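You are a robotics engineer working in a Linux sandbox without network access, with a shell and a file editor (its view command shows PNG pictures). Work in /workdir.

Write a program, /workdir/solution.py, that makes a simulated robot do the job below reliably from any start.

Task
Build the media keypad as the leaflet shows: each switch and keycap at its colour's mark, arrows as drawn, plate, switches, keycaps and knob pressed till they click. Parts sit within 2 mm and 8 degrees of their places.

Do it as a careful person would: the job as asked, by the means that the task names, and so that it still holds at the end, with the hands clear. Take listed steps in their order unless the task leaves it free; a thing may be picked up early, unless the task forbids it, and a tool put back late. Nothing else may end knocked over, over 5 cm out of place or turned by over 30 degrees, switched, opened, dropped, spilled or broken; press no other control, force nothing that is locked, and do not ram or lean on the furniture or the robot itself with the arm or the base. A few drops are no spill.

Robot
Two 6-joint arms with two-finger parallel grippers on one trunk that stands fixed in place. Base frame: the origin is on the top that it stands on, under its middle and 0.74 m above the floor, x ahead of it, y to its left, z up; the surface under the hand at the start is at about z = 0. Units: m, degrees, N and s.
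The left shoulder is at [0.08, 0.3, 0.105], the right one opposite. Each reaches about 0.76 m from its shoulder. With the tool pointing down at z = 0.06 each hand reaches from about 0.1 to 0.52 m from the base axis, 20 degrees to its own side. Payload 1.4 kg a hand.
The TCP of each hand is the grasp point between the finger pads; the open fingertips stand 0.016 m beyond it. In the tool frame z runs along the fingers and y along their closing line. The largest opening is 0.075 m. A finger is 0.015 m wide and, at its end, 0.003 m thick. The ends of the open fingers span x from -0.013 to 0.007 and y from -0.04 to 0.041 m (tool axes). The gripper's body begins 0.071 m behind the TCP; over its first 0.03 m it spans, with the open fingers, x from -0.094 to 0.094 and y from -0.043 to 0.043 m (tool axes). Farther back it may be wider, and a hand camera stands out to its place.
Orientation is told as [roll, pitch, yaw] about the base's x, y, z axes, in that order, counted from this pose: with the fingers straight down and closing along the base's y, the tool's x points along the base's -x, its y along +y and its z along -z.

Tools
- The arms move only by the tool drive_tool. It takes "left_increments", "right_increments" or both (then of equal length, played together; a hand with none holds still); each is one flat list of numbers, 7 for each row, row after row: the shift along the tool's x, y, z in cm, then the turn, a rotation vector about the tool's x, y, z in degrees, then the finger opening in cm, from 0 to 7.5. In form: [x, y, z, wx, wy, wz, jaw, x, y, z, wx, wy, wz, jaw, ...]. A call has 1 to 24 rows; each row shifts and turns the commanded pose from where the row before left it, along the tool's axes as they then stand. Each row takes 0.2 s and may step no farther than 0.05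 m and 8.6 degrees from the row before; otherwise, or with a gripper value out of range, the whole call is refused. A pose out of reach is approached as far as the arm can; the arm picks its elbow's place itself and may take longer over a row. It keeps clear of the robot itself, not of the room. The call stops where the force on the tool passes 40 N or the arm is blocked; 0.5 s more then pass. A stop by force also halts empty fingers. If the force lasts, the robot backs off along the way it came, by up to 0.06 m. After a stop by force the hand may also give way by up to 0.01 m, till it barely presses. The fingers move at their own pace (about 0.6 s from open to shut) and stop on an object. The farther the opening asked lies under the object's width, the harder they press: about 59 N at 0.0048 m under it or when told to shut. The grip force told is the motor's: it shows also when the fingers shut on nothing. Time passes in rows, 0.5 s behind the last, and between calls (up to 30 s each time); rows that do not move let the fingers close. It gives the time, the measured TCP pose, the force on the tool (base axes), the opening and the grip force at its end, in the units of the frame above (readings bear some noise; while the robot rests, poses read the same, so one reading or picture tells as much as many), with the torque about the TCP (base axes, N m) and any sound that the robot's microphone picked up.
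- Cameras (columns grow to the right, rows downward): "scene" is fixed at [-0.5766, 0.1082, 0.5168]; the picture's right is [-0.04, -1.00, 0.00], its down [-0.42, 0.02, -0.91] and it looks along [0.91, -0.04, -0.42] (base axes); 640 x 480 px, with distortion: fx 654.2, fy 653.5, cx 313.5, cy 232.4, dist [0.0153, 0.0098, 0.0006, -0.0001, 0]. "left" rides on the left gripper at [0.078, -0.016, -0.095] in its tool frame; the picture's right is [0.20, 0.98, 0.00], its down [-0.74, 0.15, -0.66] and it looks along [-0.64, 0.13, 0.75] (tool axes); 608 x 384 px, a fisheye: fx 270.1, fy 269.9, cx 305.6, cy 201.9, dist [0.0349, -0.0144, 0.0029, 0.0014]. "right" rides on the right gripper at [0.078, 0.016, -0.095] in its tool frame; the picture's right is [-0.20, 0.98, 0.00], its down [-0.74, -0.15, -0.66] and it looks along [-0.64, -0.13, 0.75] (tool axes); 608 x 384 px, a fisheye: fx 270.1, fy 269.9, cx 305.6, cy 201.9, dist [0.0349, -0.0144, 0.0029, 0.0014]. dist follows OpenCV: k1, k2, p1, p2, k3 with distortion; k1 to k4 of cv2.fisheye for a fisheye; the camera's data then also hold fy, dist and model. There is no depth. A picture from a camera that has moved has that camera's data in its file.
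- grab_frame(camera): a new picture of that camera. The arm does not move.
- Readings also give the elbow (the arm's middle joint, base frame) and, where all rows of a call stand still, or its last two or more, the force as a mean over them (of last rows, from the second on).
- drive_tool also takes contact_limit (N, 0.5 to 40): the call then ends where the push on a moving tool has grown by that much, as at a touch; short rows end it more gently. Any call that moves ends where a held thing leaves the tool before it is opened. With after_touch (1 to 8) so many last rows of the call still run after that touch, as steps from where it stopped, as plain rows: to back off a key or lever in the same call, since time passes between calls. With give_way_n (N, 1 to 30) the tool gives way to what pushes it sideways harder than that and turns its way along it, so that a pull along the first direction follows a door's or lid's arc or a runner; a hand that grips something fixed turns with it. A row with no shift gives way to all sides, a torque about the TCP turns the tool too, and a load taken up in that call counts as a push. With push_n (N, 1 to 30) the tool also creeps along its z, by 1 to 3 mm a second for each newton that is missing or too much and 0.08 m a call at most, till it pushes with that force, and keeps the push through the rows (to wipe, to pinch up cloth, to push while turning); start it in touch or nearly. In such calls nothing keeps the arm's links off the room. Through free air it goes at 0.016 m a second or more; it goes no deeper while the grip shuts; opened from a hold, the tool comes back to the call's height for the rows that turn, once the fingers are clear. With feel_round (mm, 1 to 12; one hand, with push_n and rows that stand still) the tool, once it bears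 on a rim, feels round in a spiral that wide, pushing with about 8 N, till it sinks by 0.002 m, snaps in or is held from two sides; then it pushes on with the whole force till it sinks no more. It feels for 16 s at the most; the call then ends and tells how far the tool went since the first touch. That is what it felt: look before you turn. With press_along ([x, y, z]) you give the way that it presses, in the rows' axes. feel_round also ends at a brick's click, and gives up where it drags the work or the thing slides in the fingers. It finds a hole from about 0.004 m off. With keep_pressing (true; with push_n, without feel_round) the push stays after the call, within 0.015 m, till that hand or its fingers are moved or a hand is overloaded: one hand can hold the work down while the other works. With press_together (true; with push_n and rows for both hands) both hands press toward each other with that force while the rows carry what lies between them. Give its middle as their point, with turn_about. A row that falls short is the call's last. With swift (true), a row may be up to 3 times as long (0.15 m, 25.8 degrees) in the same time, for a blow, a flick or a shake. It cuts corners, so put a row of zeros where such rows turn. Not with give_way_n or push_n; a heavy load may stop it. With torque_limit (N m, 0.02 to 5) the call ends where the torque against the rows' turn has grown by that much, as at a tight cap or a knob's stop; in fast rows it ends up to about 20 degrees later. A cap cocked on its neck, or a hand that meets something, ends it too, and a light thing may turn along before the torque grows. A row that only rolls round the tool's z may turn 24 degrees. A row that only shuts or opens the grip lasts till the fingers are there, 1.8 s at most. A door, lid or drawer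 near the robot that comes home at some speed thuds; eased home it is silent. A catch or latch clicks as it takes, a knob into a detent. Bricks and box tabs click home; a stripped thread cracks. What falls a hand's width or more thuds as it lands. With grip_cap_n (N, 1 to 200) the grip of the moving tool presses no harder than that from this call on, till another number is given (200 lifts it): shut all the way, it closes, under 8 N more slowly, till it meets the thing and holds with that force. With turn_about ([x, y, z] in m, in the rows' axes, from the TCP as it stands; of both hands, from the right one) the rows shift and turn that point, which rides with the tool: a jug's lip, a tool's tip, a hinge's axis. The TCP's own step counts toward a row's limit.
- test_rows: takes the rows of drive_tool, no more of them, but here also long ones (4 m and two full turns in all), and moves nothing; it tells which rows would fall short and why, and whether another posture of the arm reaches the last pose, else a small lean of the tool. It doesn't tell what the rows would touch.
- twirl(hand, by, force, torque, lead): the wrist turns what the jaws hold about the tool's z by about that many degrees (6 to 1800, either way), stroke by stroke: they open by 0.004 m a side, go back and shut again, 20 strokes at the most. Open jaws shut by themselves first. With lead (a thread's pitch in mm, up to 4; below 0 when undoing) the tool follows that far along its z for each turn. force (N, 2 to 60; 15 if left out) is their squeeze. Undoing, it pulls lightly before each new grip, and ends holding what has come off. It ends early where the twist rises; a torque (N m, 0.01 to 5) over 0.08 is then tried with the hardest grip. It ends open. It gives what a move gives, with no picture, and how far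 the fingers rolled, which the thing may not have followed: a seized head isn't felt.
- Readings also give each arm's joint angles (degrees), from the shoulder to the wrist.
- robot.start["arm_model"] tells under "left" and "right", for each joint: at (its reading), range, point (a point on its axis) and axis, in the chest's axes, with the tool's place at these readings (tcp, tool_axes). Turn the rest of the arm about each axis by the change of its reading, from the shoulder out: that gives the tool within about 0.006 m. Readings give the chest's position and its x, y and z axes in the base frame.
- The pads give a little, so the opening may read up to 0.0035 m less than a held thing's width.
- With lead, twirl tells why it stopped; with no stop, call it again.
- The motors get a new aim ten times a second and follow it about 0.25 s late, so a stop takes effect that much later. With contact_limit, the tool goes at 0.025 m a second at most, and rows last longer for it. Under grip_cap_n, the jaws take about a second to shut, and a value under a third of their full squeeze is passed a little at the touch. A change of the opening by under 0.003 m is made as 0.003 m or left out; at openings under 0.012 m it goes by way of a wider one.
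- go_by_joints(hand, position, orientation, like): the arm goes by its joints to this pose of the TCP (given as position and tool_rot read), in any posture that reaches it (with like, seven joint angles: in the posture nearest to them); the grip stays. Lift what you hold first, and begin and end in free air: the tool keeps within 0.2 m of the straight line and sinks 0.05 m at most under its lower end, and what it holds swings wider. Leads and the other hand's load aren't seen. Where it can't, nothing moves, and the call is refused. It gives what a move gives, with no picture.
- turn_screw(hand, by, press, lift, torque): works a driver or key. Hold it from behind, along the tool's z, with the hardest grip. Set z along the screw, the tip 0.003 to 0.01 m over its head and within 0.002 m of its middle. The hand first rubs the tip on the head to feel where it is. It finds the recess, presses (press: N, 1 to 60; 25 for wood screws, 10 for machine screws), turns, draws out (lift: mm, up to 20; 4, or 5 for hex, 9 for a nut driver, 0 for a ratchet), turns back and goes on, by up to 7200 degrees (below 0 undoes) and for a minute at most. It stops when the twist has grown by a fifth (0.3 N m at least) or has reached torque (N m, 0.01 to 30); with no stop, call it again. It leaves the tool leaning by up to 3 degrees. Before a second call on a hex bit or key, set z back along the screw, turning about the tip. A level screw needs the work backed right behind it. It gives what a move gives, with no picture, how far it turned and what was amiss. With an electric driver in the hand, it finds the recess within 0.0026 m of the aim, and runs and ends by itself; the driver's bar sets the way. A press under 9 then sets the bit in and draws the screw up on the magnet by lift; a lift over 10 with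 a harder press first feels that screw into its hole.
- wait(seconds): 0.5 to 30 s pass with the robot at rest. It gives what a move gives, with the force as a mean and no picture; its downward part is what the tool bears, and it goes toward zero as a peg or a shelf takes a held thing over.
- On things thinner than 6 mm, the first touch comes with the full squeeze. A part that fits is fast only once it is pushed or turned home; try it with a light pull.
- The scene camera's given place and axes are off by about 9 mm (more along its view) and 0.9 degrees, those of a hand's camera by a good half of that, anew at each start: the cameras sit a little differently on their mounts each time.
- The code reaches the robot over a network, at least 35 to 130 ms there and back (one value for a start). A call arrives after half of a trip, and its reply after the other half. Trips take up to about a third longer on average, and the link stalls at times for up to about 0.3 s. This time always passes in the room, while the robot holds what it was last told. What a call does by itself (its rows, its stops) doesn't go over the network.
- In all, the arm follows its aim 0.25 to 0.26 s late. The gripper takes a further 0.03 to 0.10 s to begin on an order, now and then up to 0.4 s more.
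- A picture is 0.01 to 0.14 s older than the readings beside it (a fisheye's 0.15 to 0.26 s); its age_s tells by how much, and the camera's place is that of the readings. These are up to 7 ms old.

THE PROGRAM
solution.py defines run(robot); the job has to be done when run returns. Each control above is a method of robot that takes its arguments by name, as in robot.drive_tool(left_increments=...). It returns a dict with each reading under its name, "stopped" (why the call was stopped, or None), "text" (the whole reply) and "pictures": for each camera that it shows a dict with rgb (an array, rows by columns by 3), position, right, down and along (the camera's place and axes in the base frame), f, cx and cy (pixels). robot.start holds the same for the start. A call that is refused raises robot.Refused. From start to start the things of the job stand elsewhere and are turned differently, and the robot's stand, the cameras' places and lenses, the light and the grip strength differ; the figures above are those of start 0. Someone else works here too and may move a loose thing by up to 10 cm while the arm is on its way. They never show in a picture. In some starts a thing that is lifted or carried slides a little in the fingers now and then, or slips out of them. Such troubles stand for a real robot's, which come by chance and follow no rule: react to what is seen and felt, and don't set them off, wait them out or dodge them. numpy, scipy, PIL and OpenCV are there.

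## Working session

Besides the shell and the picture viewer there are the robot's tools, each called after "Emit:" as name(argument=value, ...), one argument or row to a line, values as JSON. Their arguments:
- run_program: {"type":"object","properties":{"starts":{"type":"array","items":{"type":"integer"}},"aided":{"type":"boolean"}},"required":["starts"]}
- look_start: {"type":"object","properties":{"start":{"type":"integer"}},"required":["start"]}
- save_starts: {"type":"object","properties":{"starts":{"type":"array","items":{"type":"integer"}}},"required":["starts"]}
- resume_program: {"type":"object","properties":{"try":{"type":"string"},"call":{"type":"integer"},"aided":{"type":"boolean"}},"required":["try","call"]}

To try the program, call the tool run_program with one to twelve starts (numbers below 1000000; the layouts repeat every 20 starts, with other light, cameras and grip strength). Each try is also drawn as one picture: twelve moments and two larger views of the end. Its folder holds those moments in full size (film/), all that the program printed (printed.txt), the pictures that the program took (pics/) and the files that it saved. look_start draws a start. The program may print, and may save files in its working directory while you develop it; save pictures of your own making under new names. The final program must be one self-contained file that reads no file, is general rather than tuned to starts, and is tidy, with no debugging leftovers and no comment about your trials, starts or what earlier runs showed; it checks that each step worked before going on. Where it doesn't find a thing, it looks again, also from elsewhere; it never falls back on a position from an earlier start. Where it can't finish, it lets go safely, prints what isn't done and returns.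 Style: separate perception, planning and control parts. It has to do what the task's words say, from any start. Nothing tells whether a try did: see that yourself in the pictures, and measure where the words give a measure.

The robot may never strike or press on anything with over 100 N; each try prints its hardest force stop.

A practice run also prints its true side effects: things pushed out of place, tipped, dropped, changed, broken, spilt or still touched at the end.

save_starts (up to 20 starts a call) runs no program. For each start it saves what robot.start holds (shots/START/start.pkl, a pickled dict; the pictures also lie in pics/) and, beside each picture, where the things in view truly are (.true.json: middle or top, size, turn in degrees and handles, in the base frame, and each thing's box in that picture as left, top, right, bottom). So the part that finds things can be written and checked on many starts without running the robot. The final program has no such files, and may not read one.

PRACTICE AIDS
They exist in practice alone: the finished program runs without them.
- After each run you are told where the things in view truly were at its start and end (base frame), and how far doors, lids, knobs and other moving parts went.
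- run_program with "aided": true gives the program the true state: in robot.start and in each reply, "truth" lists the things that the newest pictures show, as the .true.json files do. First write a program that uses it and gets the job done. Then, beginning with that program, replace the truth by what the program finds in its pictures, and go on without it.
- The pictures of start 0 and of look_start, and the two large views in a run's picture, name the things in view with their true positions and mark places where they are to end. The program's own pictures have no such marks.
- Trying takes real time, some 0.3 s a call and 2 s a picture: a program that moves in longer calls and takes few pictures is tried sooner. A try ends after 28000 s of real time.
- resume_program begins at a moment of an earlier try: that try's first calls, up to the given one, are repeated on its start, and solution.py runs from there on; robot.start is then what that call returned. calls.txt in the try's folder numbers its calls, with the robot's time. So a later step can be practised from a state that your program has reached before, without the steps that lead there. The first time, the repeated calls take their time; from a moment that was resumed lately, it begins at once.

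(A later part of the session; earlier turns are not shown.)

View /workdir/v/a.png

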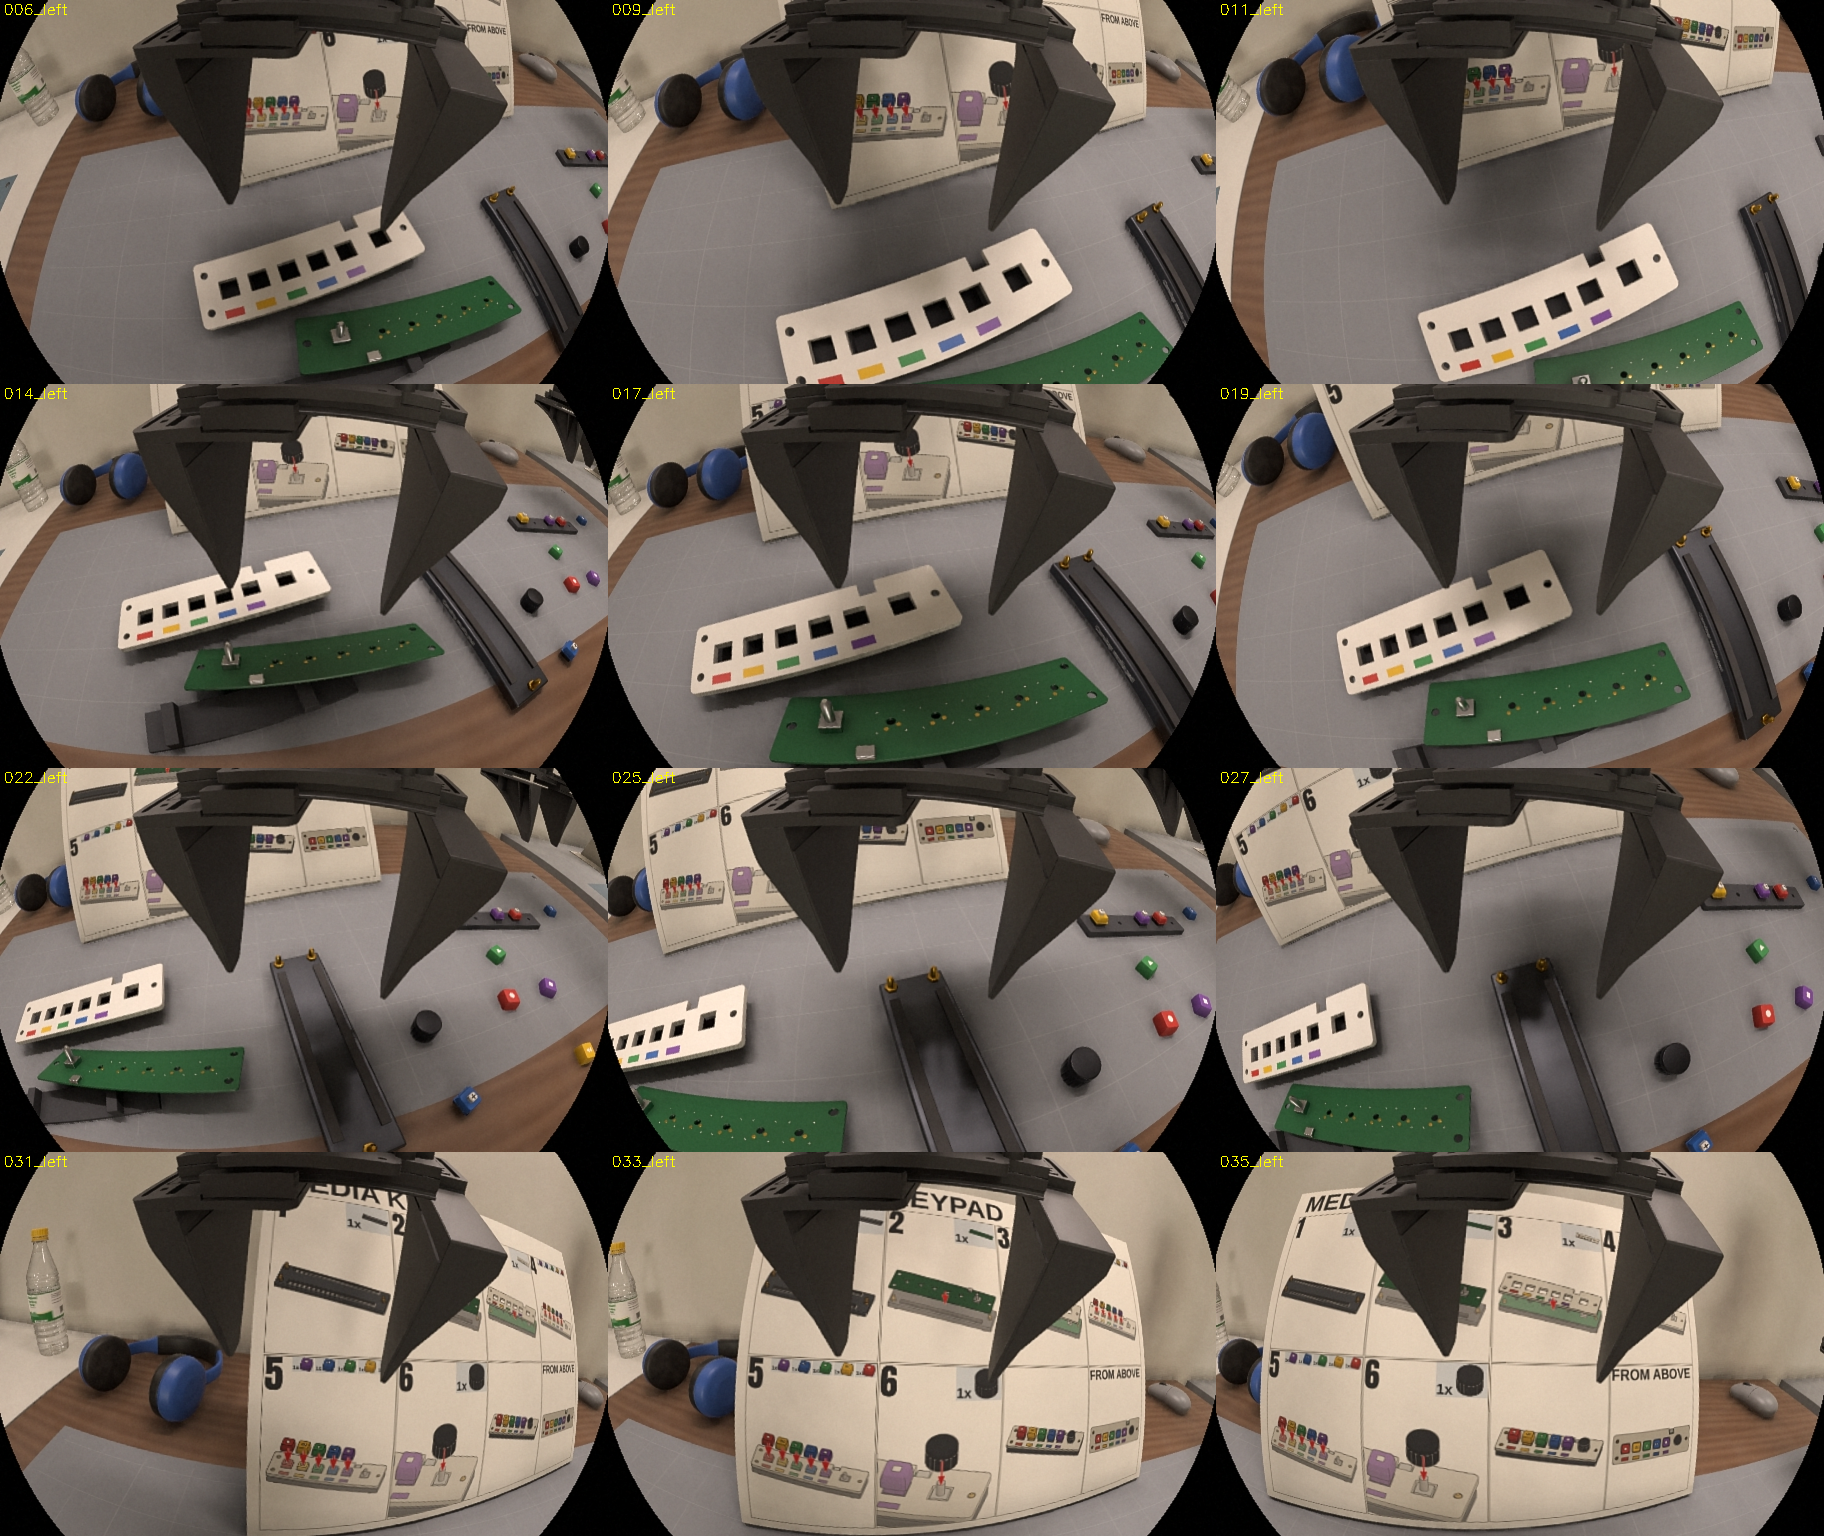

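View /workdir/v/b.png

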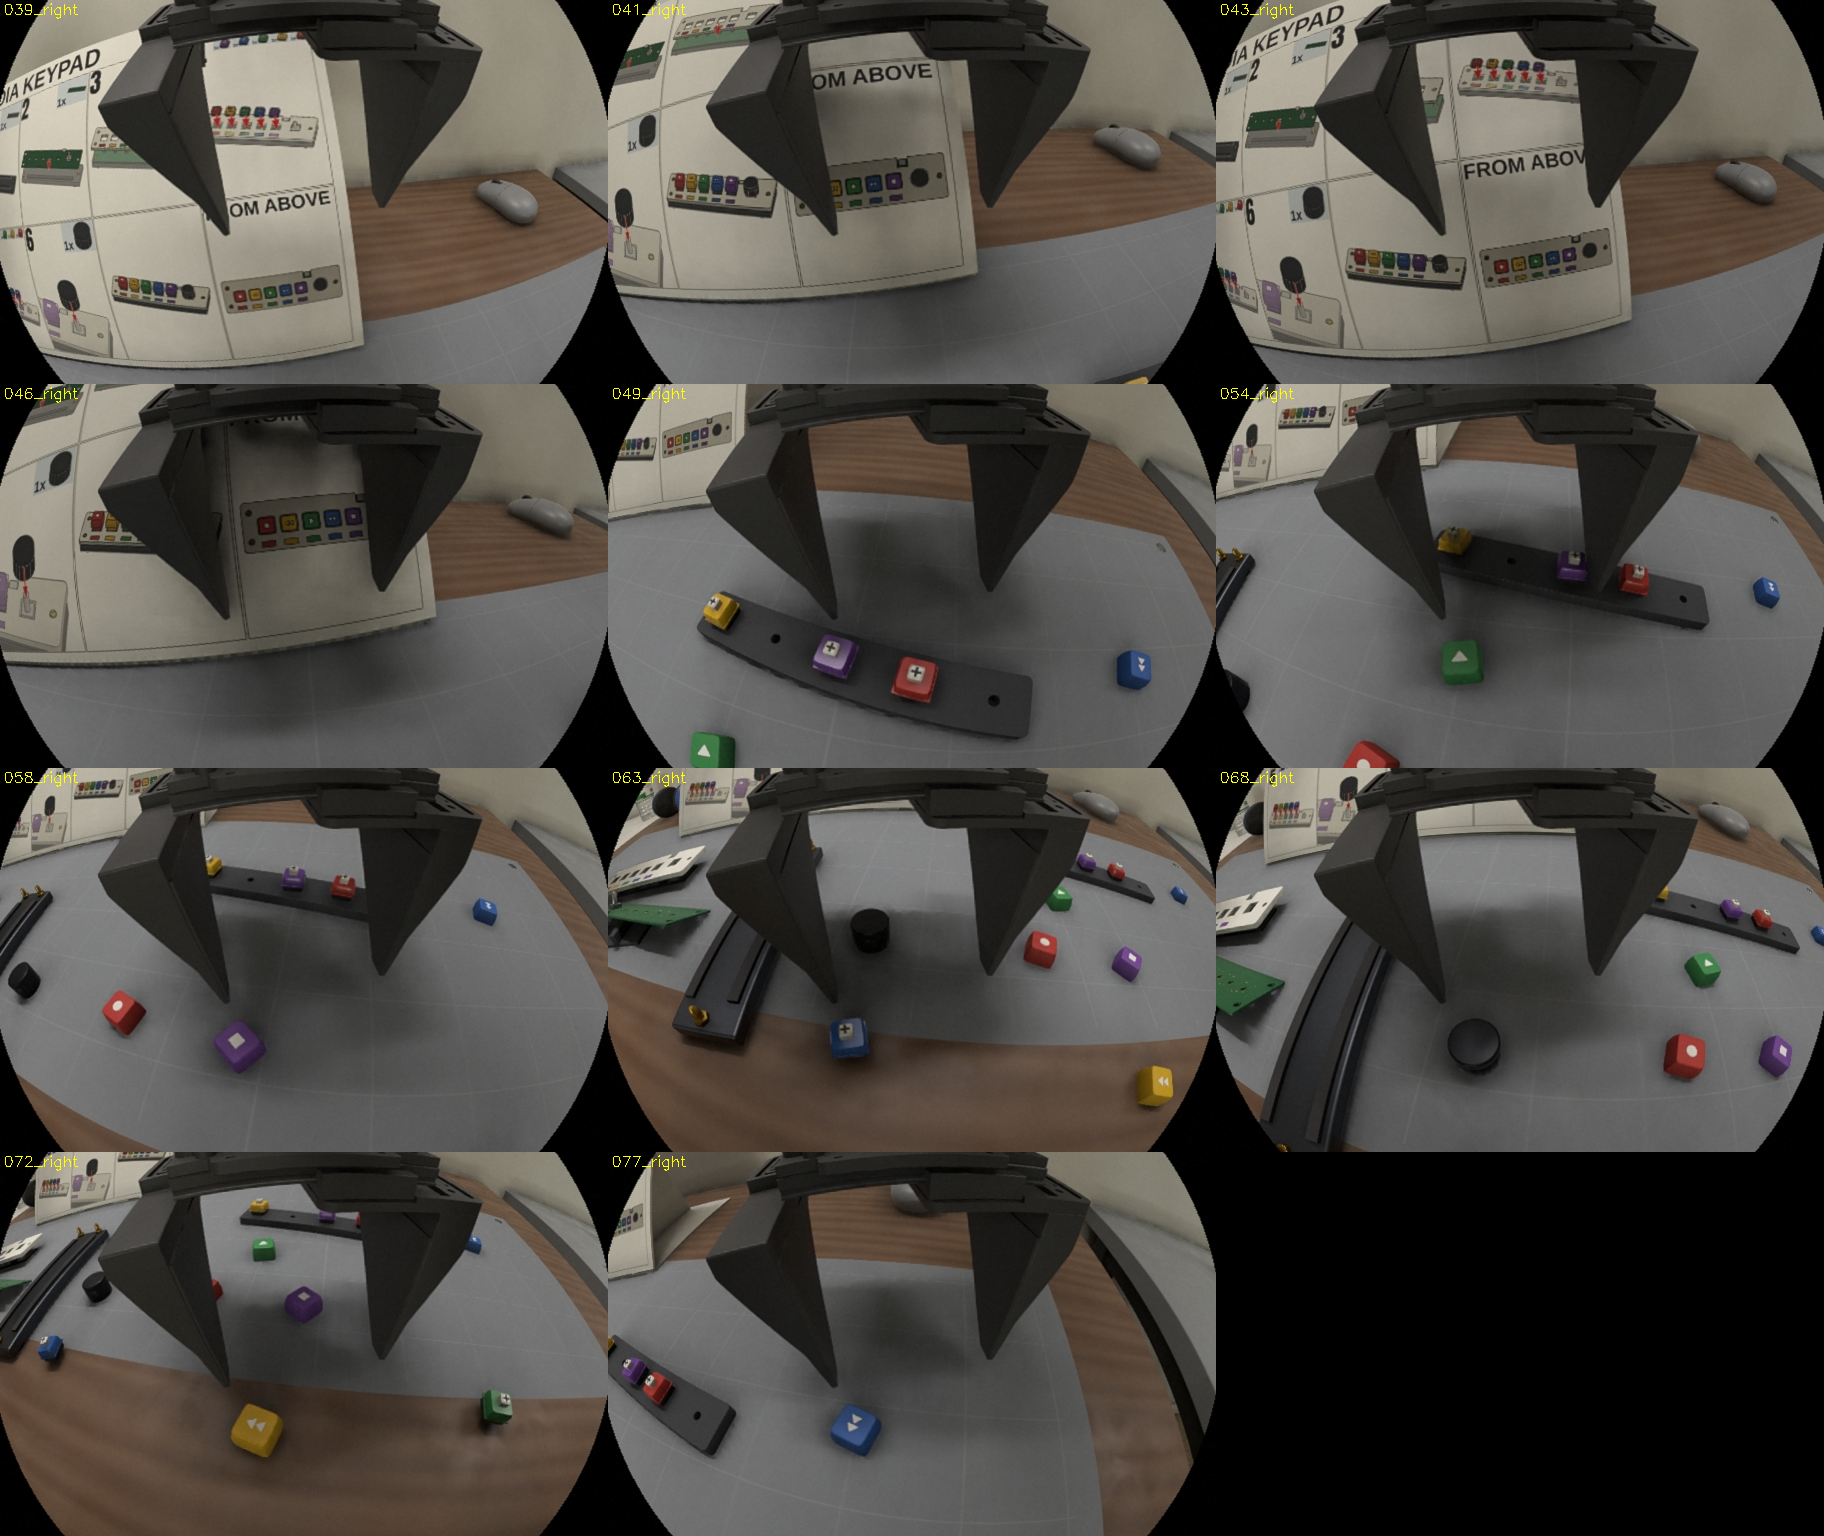

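```bash
cd /workdir; cat > dev/crop.py <<'E'
import cv2, numpy as np
def crop(f,cx,cy,w,h,s,flip=True,gamma=1.0):
    im=cv2.imread(f) if isinstance(f,str) else f
    if flip: im=im[::-1,::-1]
    im=np.pad(im,((200,200),(200,200),(0,0)))
    c=im[int(cy-h/2)+200:int(cy+h/2)+200,int(cx-w/2)+200:int(cx+w/2)+200]
    if gamma!=1: c=(255*(c/255.)**gamma).astype(np.uint8)
    return cv2.resize(c,None,fx=s,fy=s,interpolation=cv2.INTER_CUBIC)
E
python3 - <<'E'
import sys; sys.path.insert(0,'dev')
from crop import *
P='runs/003_start14/pics/'
a=np.hstack([crop(P+'046_right.png',305,138,150,75,5,gamma=.6),crop(P+'039_right.png',283,289,150,75,5)])
b=np.hstack([crop(P+'049_right.png',228,273,60,60,5,gamma=.7),crop(P+'049_right.png',307,294,60,60,5,gamma=.7),crop(P+'063_right.png',242,270,60,60,5,gamma=.7),crop(P+'072_right.png',497,255,60,60,5,gamma=.7),crop(P+'054_right.png',357,183,60,60,5,gamma=.6)])
c=np.hstack([crop(P+'068_right.png',258,278,75,75,4,gamma=.5),crop(P+'063_right.png',262,163,60,60,5,gamma=.5),crop(P+'072_right.png',257,279,60,60,5),crop(P+'077_right.png',248,277,60,60,5),crop(P+'054_right.png',246,278,60,60,5)])
d=np.hstack([crop(P+'017_left.png',260,340,150,75,5,gamma=.7),crop(P+'025_left.png',305,225,75,75,5,gamma=.5),crop(P+'063_right.png',100,250,75,75,5,gamma=.5)])
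cv2.imwrite('v/a.png',np.vstack([a,b,c,d]))
E
```

```text
(no output)
```

View /workdir/v/a.png

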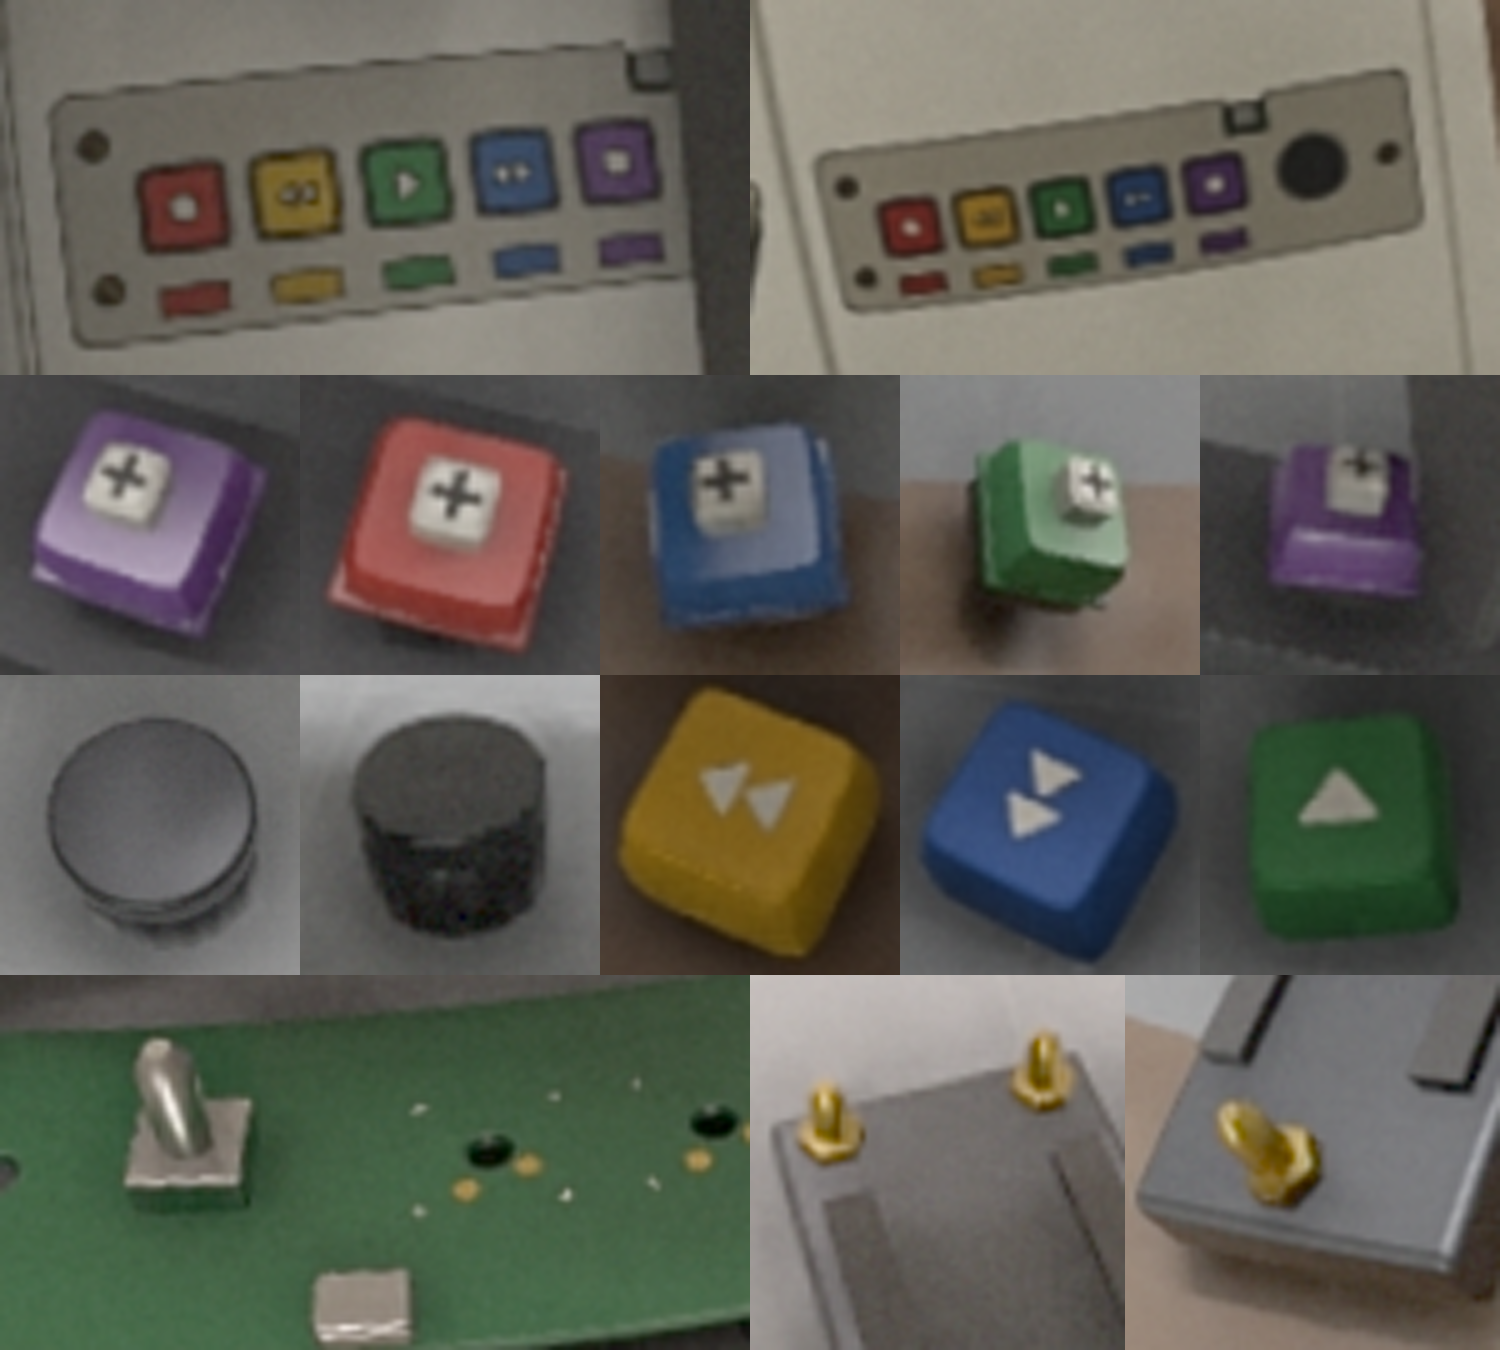

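```bash
cd /workdir; cat > dev/geo.py <<'E'
import json, pickle, numpy as np, cv2
from scipy.spatial.transform import Rotation as Rot
from scipy.optimize import least_squares
def T_(R=None,p=None):
    T=np.eye(4)
    if R is not None: T[:3,:3]=R
    if p is not None: T[:3,3]=p
    return T
def inv(T): return T_(T[:3,:3].T,-T[:3,:3].T@T[:3,3])
def ap(T,P): return np.asarray(P,float)@T[:3,:3].T+T[:3,3]
def ex(v): return T_(Rot.from_rotvec(v[3:6]).as_matrix(),v[:3])
def lg(T): return np.r_[T[:3,3],Rot.from_matrix(T[:3,:3]).as_rotvec()]
def Rz(d): return Rot.from_euler('z',d,degrees=True).as_matrix()
class Pic:
    def __init__(s,d,rgb=None):
        if isinstance(d,str):
            rgb=cv2.imread(d)[:,:,::-1]; d=json.load(open(d[:-4]+'.json'))
        s.rgb=np.ascontiguousarray(d['rgb'] if rgb is None else rgb)
        s.f=np.array([d['f'],d['fy']]); s.c=np.array([d['cx'],d['cy']]); s.k=np.array(d['dist']); s.fish=d['model']=='fisheye'
        R=np.array([d['right'],d['down'],d['along']]).T; U,_,V=np.linalg.svd(R)
        s.T=T_(U@V,np.array(d['position'])*1000)
    def proj(s,P):
        P=np.asarray(P,float); k=s.k
        r=np.hypot(P[...,0],P[...,1])+1e-12; t=np.arctan2(r,P[...,2]); t2=t*t
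        td=t*(1+t2*(k[0]+t2*(k[1]+t2*(k[2]+t2*k[3]))))
        return P[...,:2]*(td/r)[...,None]*s.f+s.c
    def ray(s,uv):
        m=(np.asarray(uv,float)-s.c)/s.f; td=np.hypot(m[...,0],m[...,1])+1e-12; t=td.copy(); k=s.k
        for _ in range(8):
            t2=t*t; t=td/(1+t2*(k[0]+t2*(k[1]+t2*(k[2]+t2*k[3]))))
        return np.concatenate([m*(np.sin(t)/td)[...,None],np.cos(t)[...,None]],-1)
    def ortho(s,Tco,xr,yr,z,res):
        xs=np.arange(xr[0],xr[1],res); ys=np.arange(yr[1],yr[0],-res)
        X,Y=np.meshgrid(xs,ys); uv=s.proj(ap(Tco,np.stack([X,Y,np.full_like(X,z)],-1))).astype(np.float32)
        return cv2.remap(s.rgb,uv[...,0],uv[...,1],cv2.INTER_CUBIC)
def pnp(pic,P,uv,T0):
    r=least_squares(lambda v:(pic.proj(ap(T0@ex(v),P))-uv).ravel(),np.zeros(6),x_scale=[1,1,1,.01,.01,.01])
    return T0@ex(r.x), r.fun
def unflip(uv): return np.array([607,383])-np.array(uv,float)
def grid(im,xr,yr,res,step=10):
    im=im.copy()
    for x in np.arange(np.ceil(xr[0]/step)*step,xr[1],step):
        u=int(round((x-xr[0])/res)); cv2.line(im,(u,0),(u,8),(255,255,0),1); cv2.putText(im,'%d'%x,(u+2,18),0,0.35,(255,255,0),1)
    for y in np.arange(np.ceil(yr[0]/step)*step,yr[1],step):
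        v=int(round((yr[1]-y)/res)); cv2.line(im,(0,v),(8,v),(255,255,0),1); cv2.putText(im,'%d'%y,(10,v+3),0,0.35,(255,255,0),1)
    return im
E
python3 - <<'E'
import sys; sys.path.insert(0,'dev')
from geo import *
P='runs/003_start14/pics/'
p=Pic(P+'019_left.png')
C=np.array([[-89,26,0],[-89,-26,0],[89,-26,0],[89,26,0.]])
uv=unflip([[119,251],[132,311],[358,231],[329,164]])
T0=inv(p.T)@T_(Rz(-79),[308,268,19])
print(unflip(p.proj(ap(T0,C))))
T,r=pnp(p,C,uv,T0); print(r, lg(inv(T0)@T))
a=grid(p.ortho(T,(-100,100),(-35,35),0,0.125),(-100,100),(-35,35),.125)
# board
C=np.array([[88,-24,0],[88,24,0],[-88,24,0],[-88,-24,0.]])
uv=unflip([[214,298],[208,361],[476,313],[447,257]])
T0=inv(p.T)@T_(Rz(88),[251,199,15])
T,r=pnp(p,C,uv,T0); print(r, lg(inv(T0)@T))
b=grid(p.ortho(T,(-100,100),(-35,35),0,0.125),(-100,100),(-35,35),.125)
cv2.imwrite('v/a.png',np.vstack([a,b])[:,:,::-1])
E
```

```text
[[109.6587105  234.56699755]
 [117.75337575 298.0396062 ]
 [346.31538026 222.88310828]
 [317.6915646  158.05792801]]
[-0.37688736  2.06635789 -0.23227879 -1.56844098 -0.94315615 -0.22667346
  1.49525981 -0.1920836 ] [  4.86278747 -10.3680523   -2.52423976   0.03496215  -0.04731828
   0.02195979]
[ 0.22277908 -0.2904225   0.02152945  0.13477349  0.70701154  0.48975857
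 -0.94939206 -0.32362629] [-9.02750544  9.12415078 -5.78148944  0.49004988  0.01762484  0.02255273]
```

View /workdir/v/a.png

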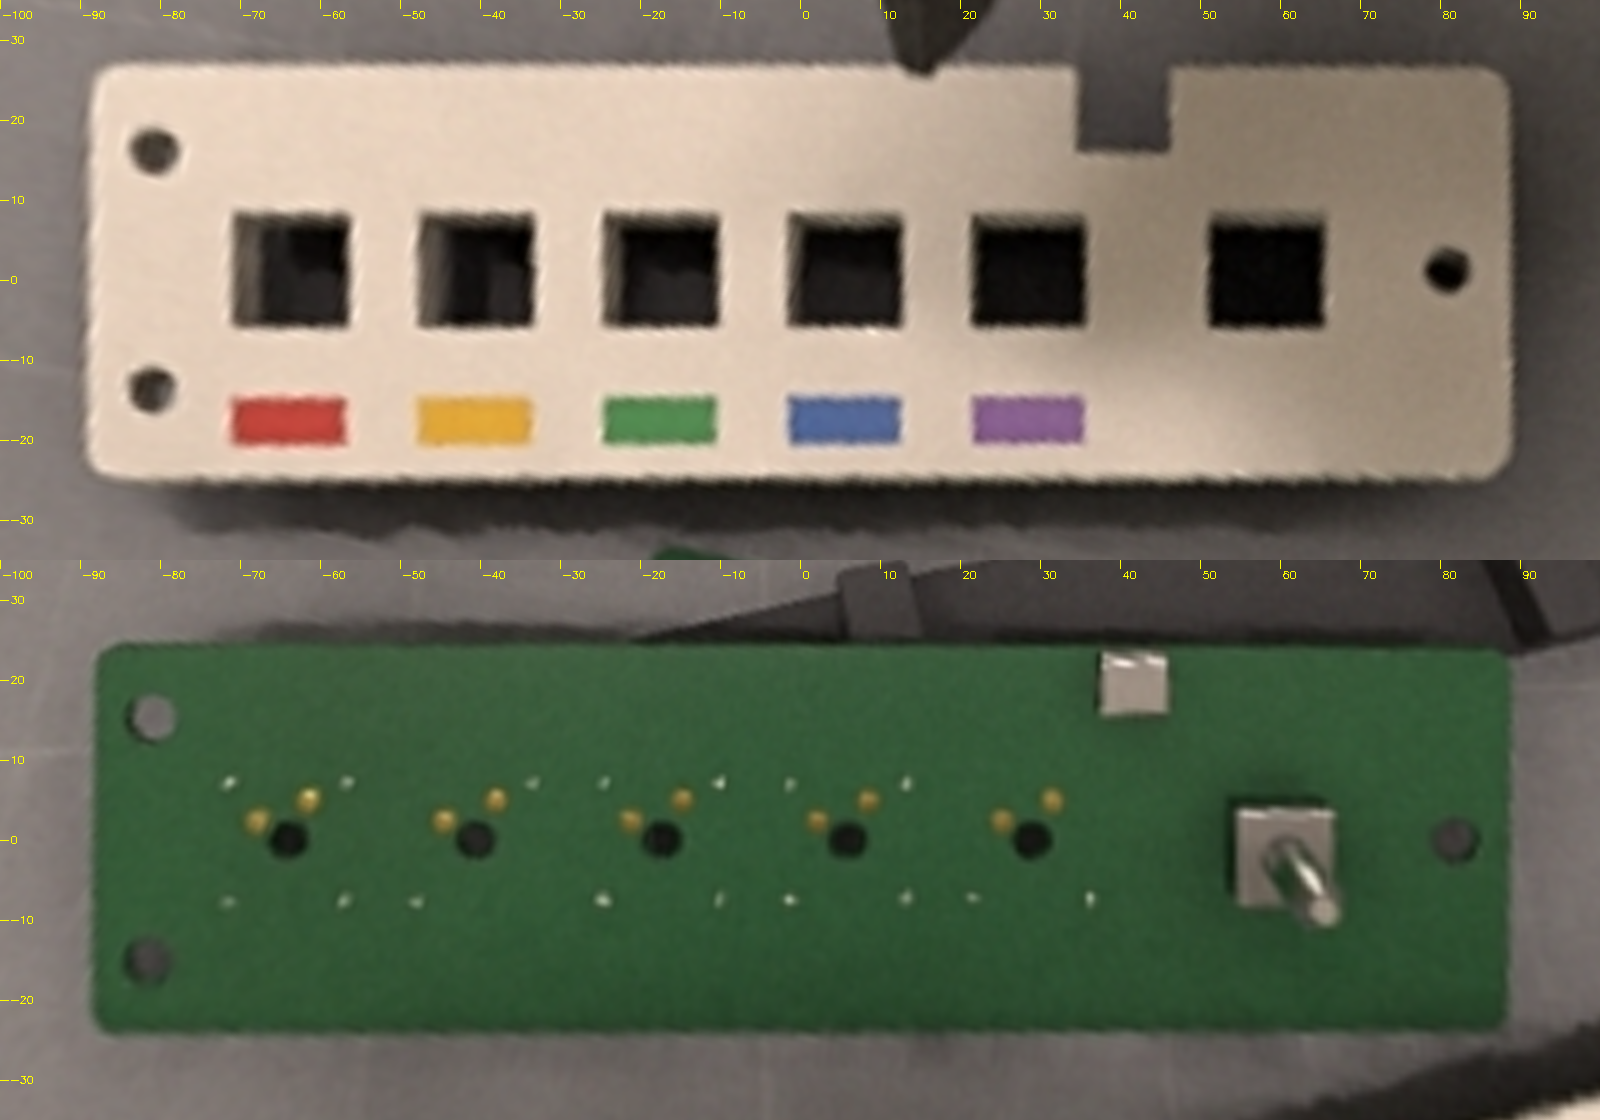

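```bash
cd /workdir; cat > dev/kin.py <<'E'
import numpy as np
from scipy.spatial.transform import Rotation as Rot
R0=np.diag([-1.,1.,-1.])
def rot(rpy): return Rot.from_euler('xyz',rpy,degrees=True).as_matrix()@R0
def rpy(R): return Rot.from_matrix(R@R0).as_euler('xyz',degrees=True)
def _r(ax,d):
    c,s=np.cos(np.radians(d)),np.sin(np.radians(d))
    return np.array([[1,0,0],[0,c,-s],[0,s,c]] if ax==0 else [[c,0,s],[0,1,0],[-s,0,c]] if ax==1 else [[c,-s,0],[s,c,0],[0,0,1]])
K=dict(sh=20.,z=105.,L1=264.,L2=252.25,bend=13.76,L3=74.,tx=44.,tz=166.)
def fk(q,side,K=K,frames=False):
    s=1 if side=='right' else -1
    R=_r(2,s*q[0]); p0=np.array([60.,-s*300,0]); p1=p0+R@[K['sh'],0,K['z']]; R1=R
    R=R@_r(1,q[1]); p2=p1+R@[0,0,K['L1']]
    R=R@_r(1,q[2]); p3=p2+R@_r(1,-K['bend'])@[0,0,K['L2']]
    R=R@_r(1,q[3]); p4=p3+R@[0,0,K['L3']]; R4=R
    R=R@_r(0,s*(q[4]-90)); R5=R; R=R@_r(2,s*q[5])
    T=np.eye(4); T[:3,:3]=R; T[:3,3]=p4+R@[K['tx'],0,K['tz']]
    if frames: return T,[p0,p1,p2,p3,p4,p4],[np.array([0,0,s*1.]),R1[:,1],R1[:,1],R1[:,1],s*R4[:,0],s*R5[:,2]]
    return T
LO=np.array([-148,-88,2,-88,2,-118.]); HI=np.array([173,118,175,88,178,118.])
def ik(p,R,side):
    s=1 if side=='right' else -1
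    W=np.asarray(p)-R@[K['tx'],0,K['tz']]-[60,-s*300,K['z']]
    az=np.degrees(np.arctan2(W[1],W[0])); Ra=_r(2,-az)@R; z=Ra[:,2]
    phi=np.degrees(np.arctan2(z[0],z[2]))%360
    r=np.hypot(W[0],W[1])-K['sh']-K['L3']*np.sin(np.radians(phi)); h=W[2]-K['L3']*np.cos(np.radians(phi))
    d=np.hypot(r,h); c=(d*d-K['L1']**2-K['L2']**2)/(2*K['L1']*K['L2'])
    if abs(c)>1: return None
    e=np.arccos(c); q2=np.degrees(np.arctan2(r,h)-np.arctan2(K['L2']*np.sin(e),K['L1']+K['L2']*np.cos(e)))
    q3=np.degrees(e)+K['bend']; q4=phi-q2-q3
    a=-np.degrees(np.arcsin(z[1])); M=_r(0,-a)@_r(1,-phi)@Ra
    return np.array([s*az,q2,q3,q4,90+s*a,s*np.degrees(np.arctan2(M[1,0],M[0,0]))])
def margin(p,R,side):
    q=ik(p,R,side)
    return -99 if q is None else min((q-LO).min(),(HI-q).min())
def q6(d,side): return np.delete(np.array(d[side+'_joint angles']),2)
E
python3 - <<'E'
import sys,re; sys.path.insert(0,'dev')
from kin import *; from geo import *
D=[]
for s in range(20):
    st=pickle.load(open(f'shots/{s}/start.pkl','rb'))
    for side in ('left','right'):
        m=st['arm_model'][side]; q=np.delete(m['at'],2)
        T=fk(q,side); 
        if s<4: print(s,side,np.round(T[:3,3]-np.array(st[side+'_position'])*1000,2),np.round(rpy(T[:3,:3])-st[side+'_tool_rot'],2),np.round(ik(np.array(st[side+'_position'])*1000,rot(st[side+'_tool_rot']),side)-q,2), st['chest position'])
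        P=Pic(st['pictures'][side]); Tt=T_(rot(st[side+'_tool_rot']),np.array(st[side+'_position'])*1000)
        M=inv(Tt)@P.T
        if s<6: print('   cam',np.round(M[:3,3],1),np.round(M[:3,:3].T.ravel(),3),P.f,P.c,P.k)
for l in open('runs/003_start14/printed.txt'):
    m=re.match(r'(\w+) t .* cmd \[(.*?)\] \[(.*?)\] err \[(.*?)\] \[(.*?)\] .* q (.*)',l)
    if m:
        f=lambda i:np.array(m[i].split(),float)
        q=np.delete(eval(m[6]),2); D.append((m[1],q,f(2)+f(4)))
keys=list(K)
def res(v): return np.concatenate([fk(q,s,dict(zip(keys,v)))[:3,3]-p for s,q,p in D]+[0.1*(v-np.array(list(K.values())))])
r=least_squares(res,list(K.values())); print(dict(zip(keys,r.x.round(2))),r.fun.std(),res(np.array(list(K.values()))).std())
E
```

```text
0 left [-0.06  0.11  0.39] [-0.   -0.03 -0.04] [ 0.01  0.04  0.04 -0.05  0.    0.05] [0.0001, -0.0001, 0.1048]
   cam [ 78.6 -16.6 -95. ] [ 0.202  0.979 -0.001 -0.739  0.151 -0.657 -0.643  0.133  0.754] [270.1 269.9] [305.6 201.9] [ 0.0349 -0.0144  0.0029  0.0014]
0 right [-0.01  0.25  0.49] [ 0.01  0.02 -0.01] [-0.04 -0.02  0.13 -0.13  0.02 -0.05] [0.0001, -0.0001, 0.1048]
   cam [ 78.   16.5 -95.3] [-0.204  0.979 -0.001 -0.739 -0.154 -0.656 -0.642 -0.133  0.755] [270.1 269.9] [305.6 201.9] [ 0.0349 -0.0144  0.0029  0.0014]
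1 left [-0.11  0.23  0.26] [ 0.02 -0.03  0.02] [ 0.03  0.05 -0.01 -0.01 -0.02  0.01] [-0.0001, -0.0001, 0.1051]
   cam [ 77.5 -15.1 -94.8] [ 0.202  0.979  0.001 -0.739  0.153 -0.656 -0.643  0.132  0.755] [270.1 269.9] [305.6 201.9] [ 0.0349 -0.0144  0.0029  0.0014]
1 right [ 0.16 -0.13  0.25] [ 0.02  0.03 -0.04] [ 0.05 -0.05  0.1  -0.08  0.02  0.01] [-0.0001, -0.0001, 0.1051]
   cam [ 77.4  16.  -95.2] [-0.204  0.979  0.001 -0.739 -0.154 -0.656 -0.642 -0.135  0.755] [270.1 269.9] [305.6 201.9] [ 0.0349 -0.0144  0.0029  0.0014]
2 left [0.04 0.02 0.25] [0.04 0.04 0.01] [-0.01 -0.06  0.13 -0.12 -0.04 -0.02] [0.0, -0.0001, 0.105]
   cam [ 77.9 -15.4 -94.9] [ 0.204  0.979 -0.001 -0.739  0.153 -0.656 -0.642  0.134  0.755] [270.1 269.9] [305.6 201.9] [ 0.0349 -0.0144  0.0029  0.0014]
2 right [-0.12  0.01  0.22] [ 0.02  0.02 -0.04] [ 0.01  0.01  0.04 -0.07  0.02 -0.03] [0.0, -0.0001, 0.105]
   cam [ 77.4  16.3 -95. ] [-0.203  0.979 -0.    -0.739 -0.154 -0.656 -0.642 -0.133  0.755] [270.1 269.9] [305.6 201.9] [ 0.0349 -0.0144  0.0029  0.0014]
3 left [ 0.13 -0.08  0.23] [ 0.05 -0.03  0.03] [-0.03 -0.01  0.07 -0.03 -0.05 -0.06] [0.0001, -0.0001, 0.105]
   cam [ 77.1 -16.7 -95.1] [ 0.204  0.979  0.    -0.739  0.154 -0.656 -0.643  0.134  0.754] [270.1 269.9] [305.6 201.9] [ 0.0349 -0.0144  0.0029  0.0014]
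3 right [0.02 0.11 0.23] [ 0.03  0.   -0.02] [-0.   -0.01  0.06 -0.05  0.03 -0.02] [0.0001, -0.0001, 0.105]
   cam [ 78.1  16.1 -94.9] [-0.203  0.979  0.001 -0.739 -0.153 -0.656 -0.642 -0.134  0.755] [270.1 269.9] [305.6 201.9] [ 0.0349 -0.0144  0.0029  0.0014]
   cam [ 78.6 -16.7 -95. ] [ 0.203  0.979  0.001 -0.739  0.154 -0.656 -0.642  0.132  0.755] [270.1 269.9] [305.6 201.9] [ 0.0349 -0.0144  0.0029  0.0014]
   cam [ 78.1  16.7 -95.1] [-0.203  0.979  0.002 -0.738 -0.152 -0.657 -0.643 -0.135  0.754] [270.1 269.9] [305.6 201.9] [ 0.0349 -0.0144  0.0029  0.0014]
   cam [ 76.9 -15.6 -94.8] [ 0.201  0.98  -0.002 -0.738  0.151 -0.657 -0.644  0.134  0.754] [270.1 269.9] [305.6 201.9] [ 0.0349 -0.0144  0.0029  0.0014]
   cam [ 77.6  15.8 -95. ] [-0.204  0.979 -0.001 -0.738 -0.155 -0.657 -0.643 -0.133  0.754] [270.1 269.9] [305.6 201.9] [ 0.0349 -0.0144  0.0029  0.0014]
{'sh': np.float64(19.77), 'z': np.float64(105.29), 'L1': np.float64(264.09), 'L2': np.float64(252.42), 'bend': np.float64(13.77), 'L3': np.float64(74.72), 'tx': np.float64(44.0), 'tz': np.float64(165.94)} 0.21889935349170148 0.2666556478227054
```

```bash
cd /workdir; sed -i 's/K=dict(sh=20.,z=105.,L1=264.,L2=252.25,bend=13.76,L3=74.,tx=44.,tz=166.)/K=dict(sh=20.,z=105.,L1=264.,L2=252.25,bend=13.77,L3=74.5,tx=44.,tz=165.9)/' dev/kin.py
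cat > dev/base1.py <<'E'
import pickle, time, os
LOG=[]
class Arm:
    def __init__(s,robot,side):
        s.r=robot; s.side=side; s.upd(robot.start); s.cp=s.p.copy(); s.cR=s.R.copy(); s.jaw=7.5; s.verbose=True
    def upd(s,d):
        s.last={k:v for k,v in d.items() if k!='pictures'}
        s.p=np.array(d[s.side+'_position'])*1000; s.R=rot(d[s.side+'_tool_rot'])
    def rows(s,p,R,step=40,astep=8.0,n=None):
        dp=p-s.cp; rv=Rot.from_matrix(s.cR.T@R).as_rotvec()
        if n is None: n=max(1,int(np.ceil(max(np.linalg.norm(dp)/step,np.degrees(np.linalg.norm(rv))/astep))))
        out=[];Rc=s.cR
        for i in range(n):
            out.append(list(Rc.T@dp/n/10)+list(np.degrees(rv)/n)+[s.jaw])
            Rc=Rc@Rot.from_rotvec(rv/n).as_matrix()
        s.cp=np.array(p,float); s.cR=R.copy()
        return out
    def still(s,n=1): return [[0]*6+[s.jaw]]*n
    def drive(s,rows,**kw):
        for i in range(0,len(rows),24):
            flat=[float(v) for r in rows[i:i+24] for v in r]
            d=s.r.drive_tool(**{s.side+'_increments':flat},**kw); s.upd(d)
            if d['stopped']: print('STOP',d['stopped']); break
        extra=[l for l in d['text'].split('\n') if not l.startswith(('time','left_','right_','chest','left joints','right joints'))]
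        if extra: print('  TEXT',extra)
        if s.verbose: print(s.side[0],'t',d['time'],'cmd',np.round(s.cp,1),np.round(rpy(s.cR),1),'err',np.round((s.p-s.cp),1),np.round(np.degrees(Rot.from_matrix(s.R@s.cR.T).as_rotvec()),1),'F',d[s.side+'_contact_force'],'w',d[s.side+'_grip_width'],d[s.side+'_gripper_force'])
        return d
    def path_ok(s,p,R,m=3):
        rv=Rot.from_matrix(s.cR.T@R).as_rotvec()
        return all(margin(s.cp+(p-s.cp)*t,s.cR@Rot.from_rotvec(rv*t).as_matrix(),s.side)>m for t in np.linspace(0.1,1,12))
    def move(s,p,R=None,step=40,rest=0,**kw):
        return s.drive(s.rows(np.array(p,float),s.cR if R is None else R,step)+s.still(rest),**kw)
    def snap(s,tag='',cam=None):
        d=s.r.grab_frame(camera=cam or s.side)
        LOG.append(dict(tag=tag,side=cam or s.side,pic=d['pictures'][cam or s.side],truth=d.get('truth'),read=s.last,cp=s.cp.copy(),cR=s.cR.copy())); return d
def save():
    pickle.dump(LOG,open('log.pkl','wb'))
def truth(d):
    return {x['name']:x for x in d['truth']}
E
cat > dev/e2.py <<'E'
def run(robot):
    T=truth(robot.start); rng=np.random.default_rng(0)
    LOG.append(dict(tag='start',truth=robot.start['truth']))
    c=np.array(T['switch plate']['centre'])*1000
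    try:
      for side in ('left','right'):
        A=Arm(robot,side); s=1 if side=='right' else -1
        home=A.cp.copy(),A.cR.copy()
        if np.hypot(c[0]-60,c[1]+s*300)>520: continue
        A.move([330,-s*300,110],rot([0,0,0]))
        az=np.degrees(np.arctan2(c[1]+s*300,c[0]-60)); n=0
        for k in range(20000):
            R=Rot.from_euler('z',az+rng.uniform(-110,110),degrees=True).as_matrix()@rot([rng.normal()*6,rng.uniform(-20,10),0])
            p=c+R[:,0]*rng.uniform(-60,0)+R[:,1]*rng.uniform(-30,30); p[2]=rng.uniform(60,130)
            if np.hypot(p[0]-60,p[1]+s*300)>np.hypot(c[0]-60,c[1]+s*300)+10: continue
            if not A.path_ok(p,R) or margin(p,R,side)<5: continue
            if np.degrees(Rot.from_matrix(R@A.cR.T).magnitude())>100: continue
            A.move(p,R,rest=1); A.snap('cal'); n+=1
            if n>=24: break
        # small steps
        for ax in range(3):
            for dd in (1,1,1,1,1,-1,-1,-1,-1,-1,-1,-1,-1):
                p=A.cp.copy(); p[ax]+=dd*1.0; A.move(p,rest=1)
                if side=='left' and ax<2: A.snap('small')
        A.move([300,-s*300,110],rot([0,0,0]))
        for w in (6,5,4,3,2,1,0,7.5):
            A.jaw=w; A.drive(A.still(4)); A.snap('jaw')
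    finally: save()
E
cat dev/kin.py dev/base1.py dev/e2.py > solution.py
```

```text
(no output)
```

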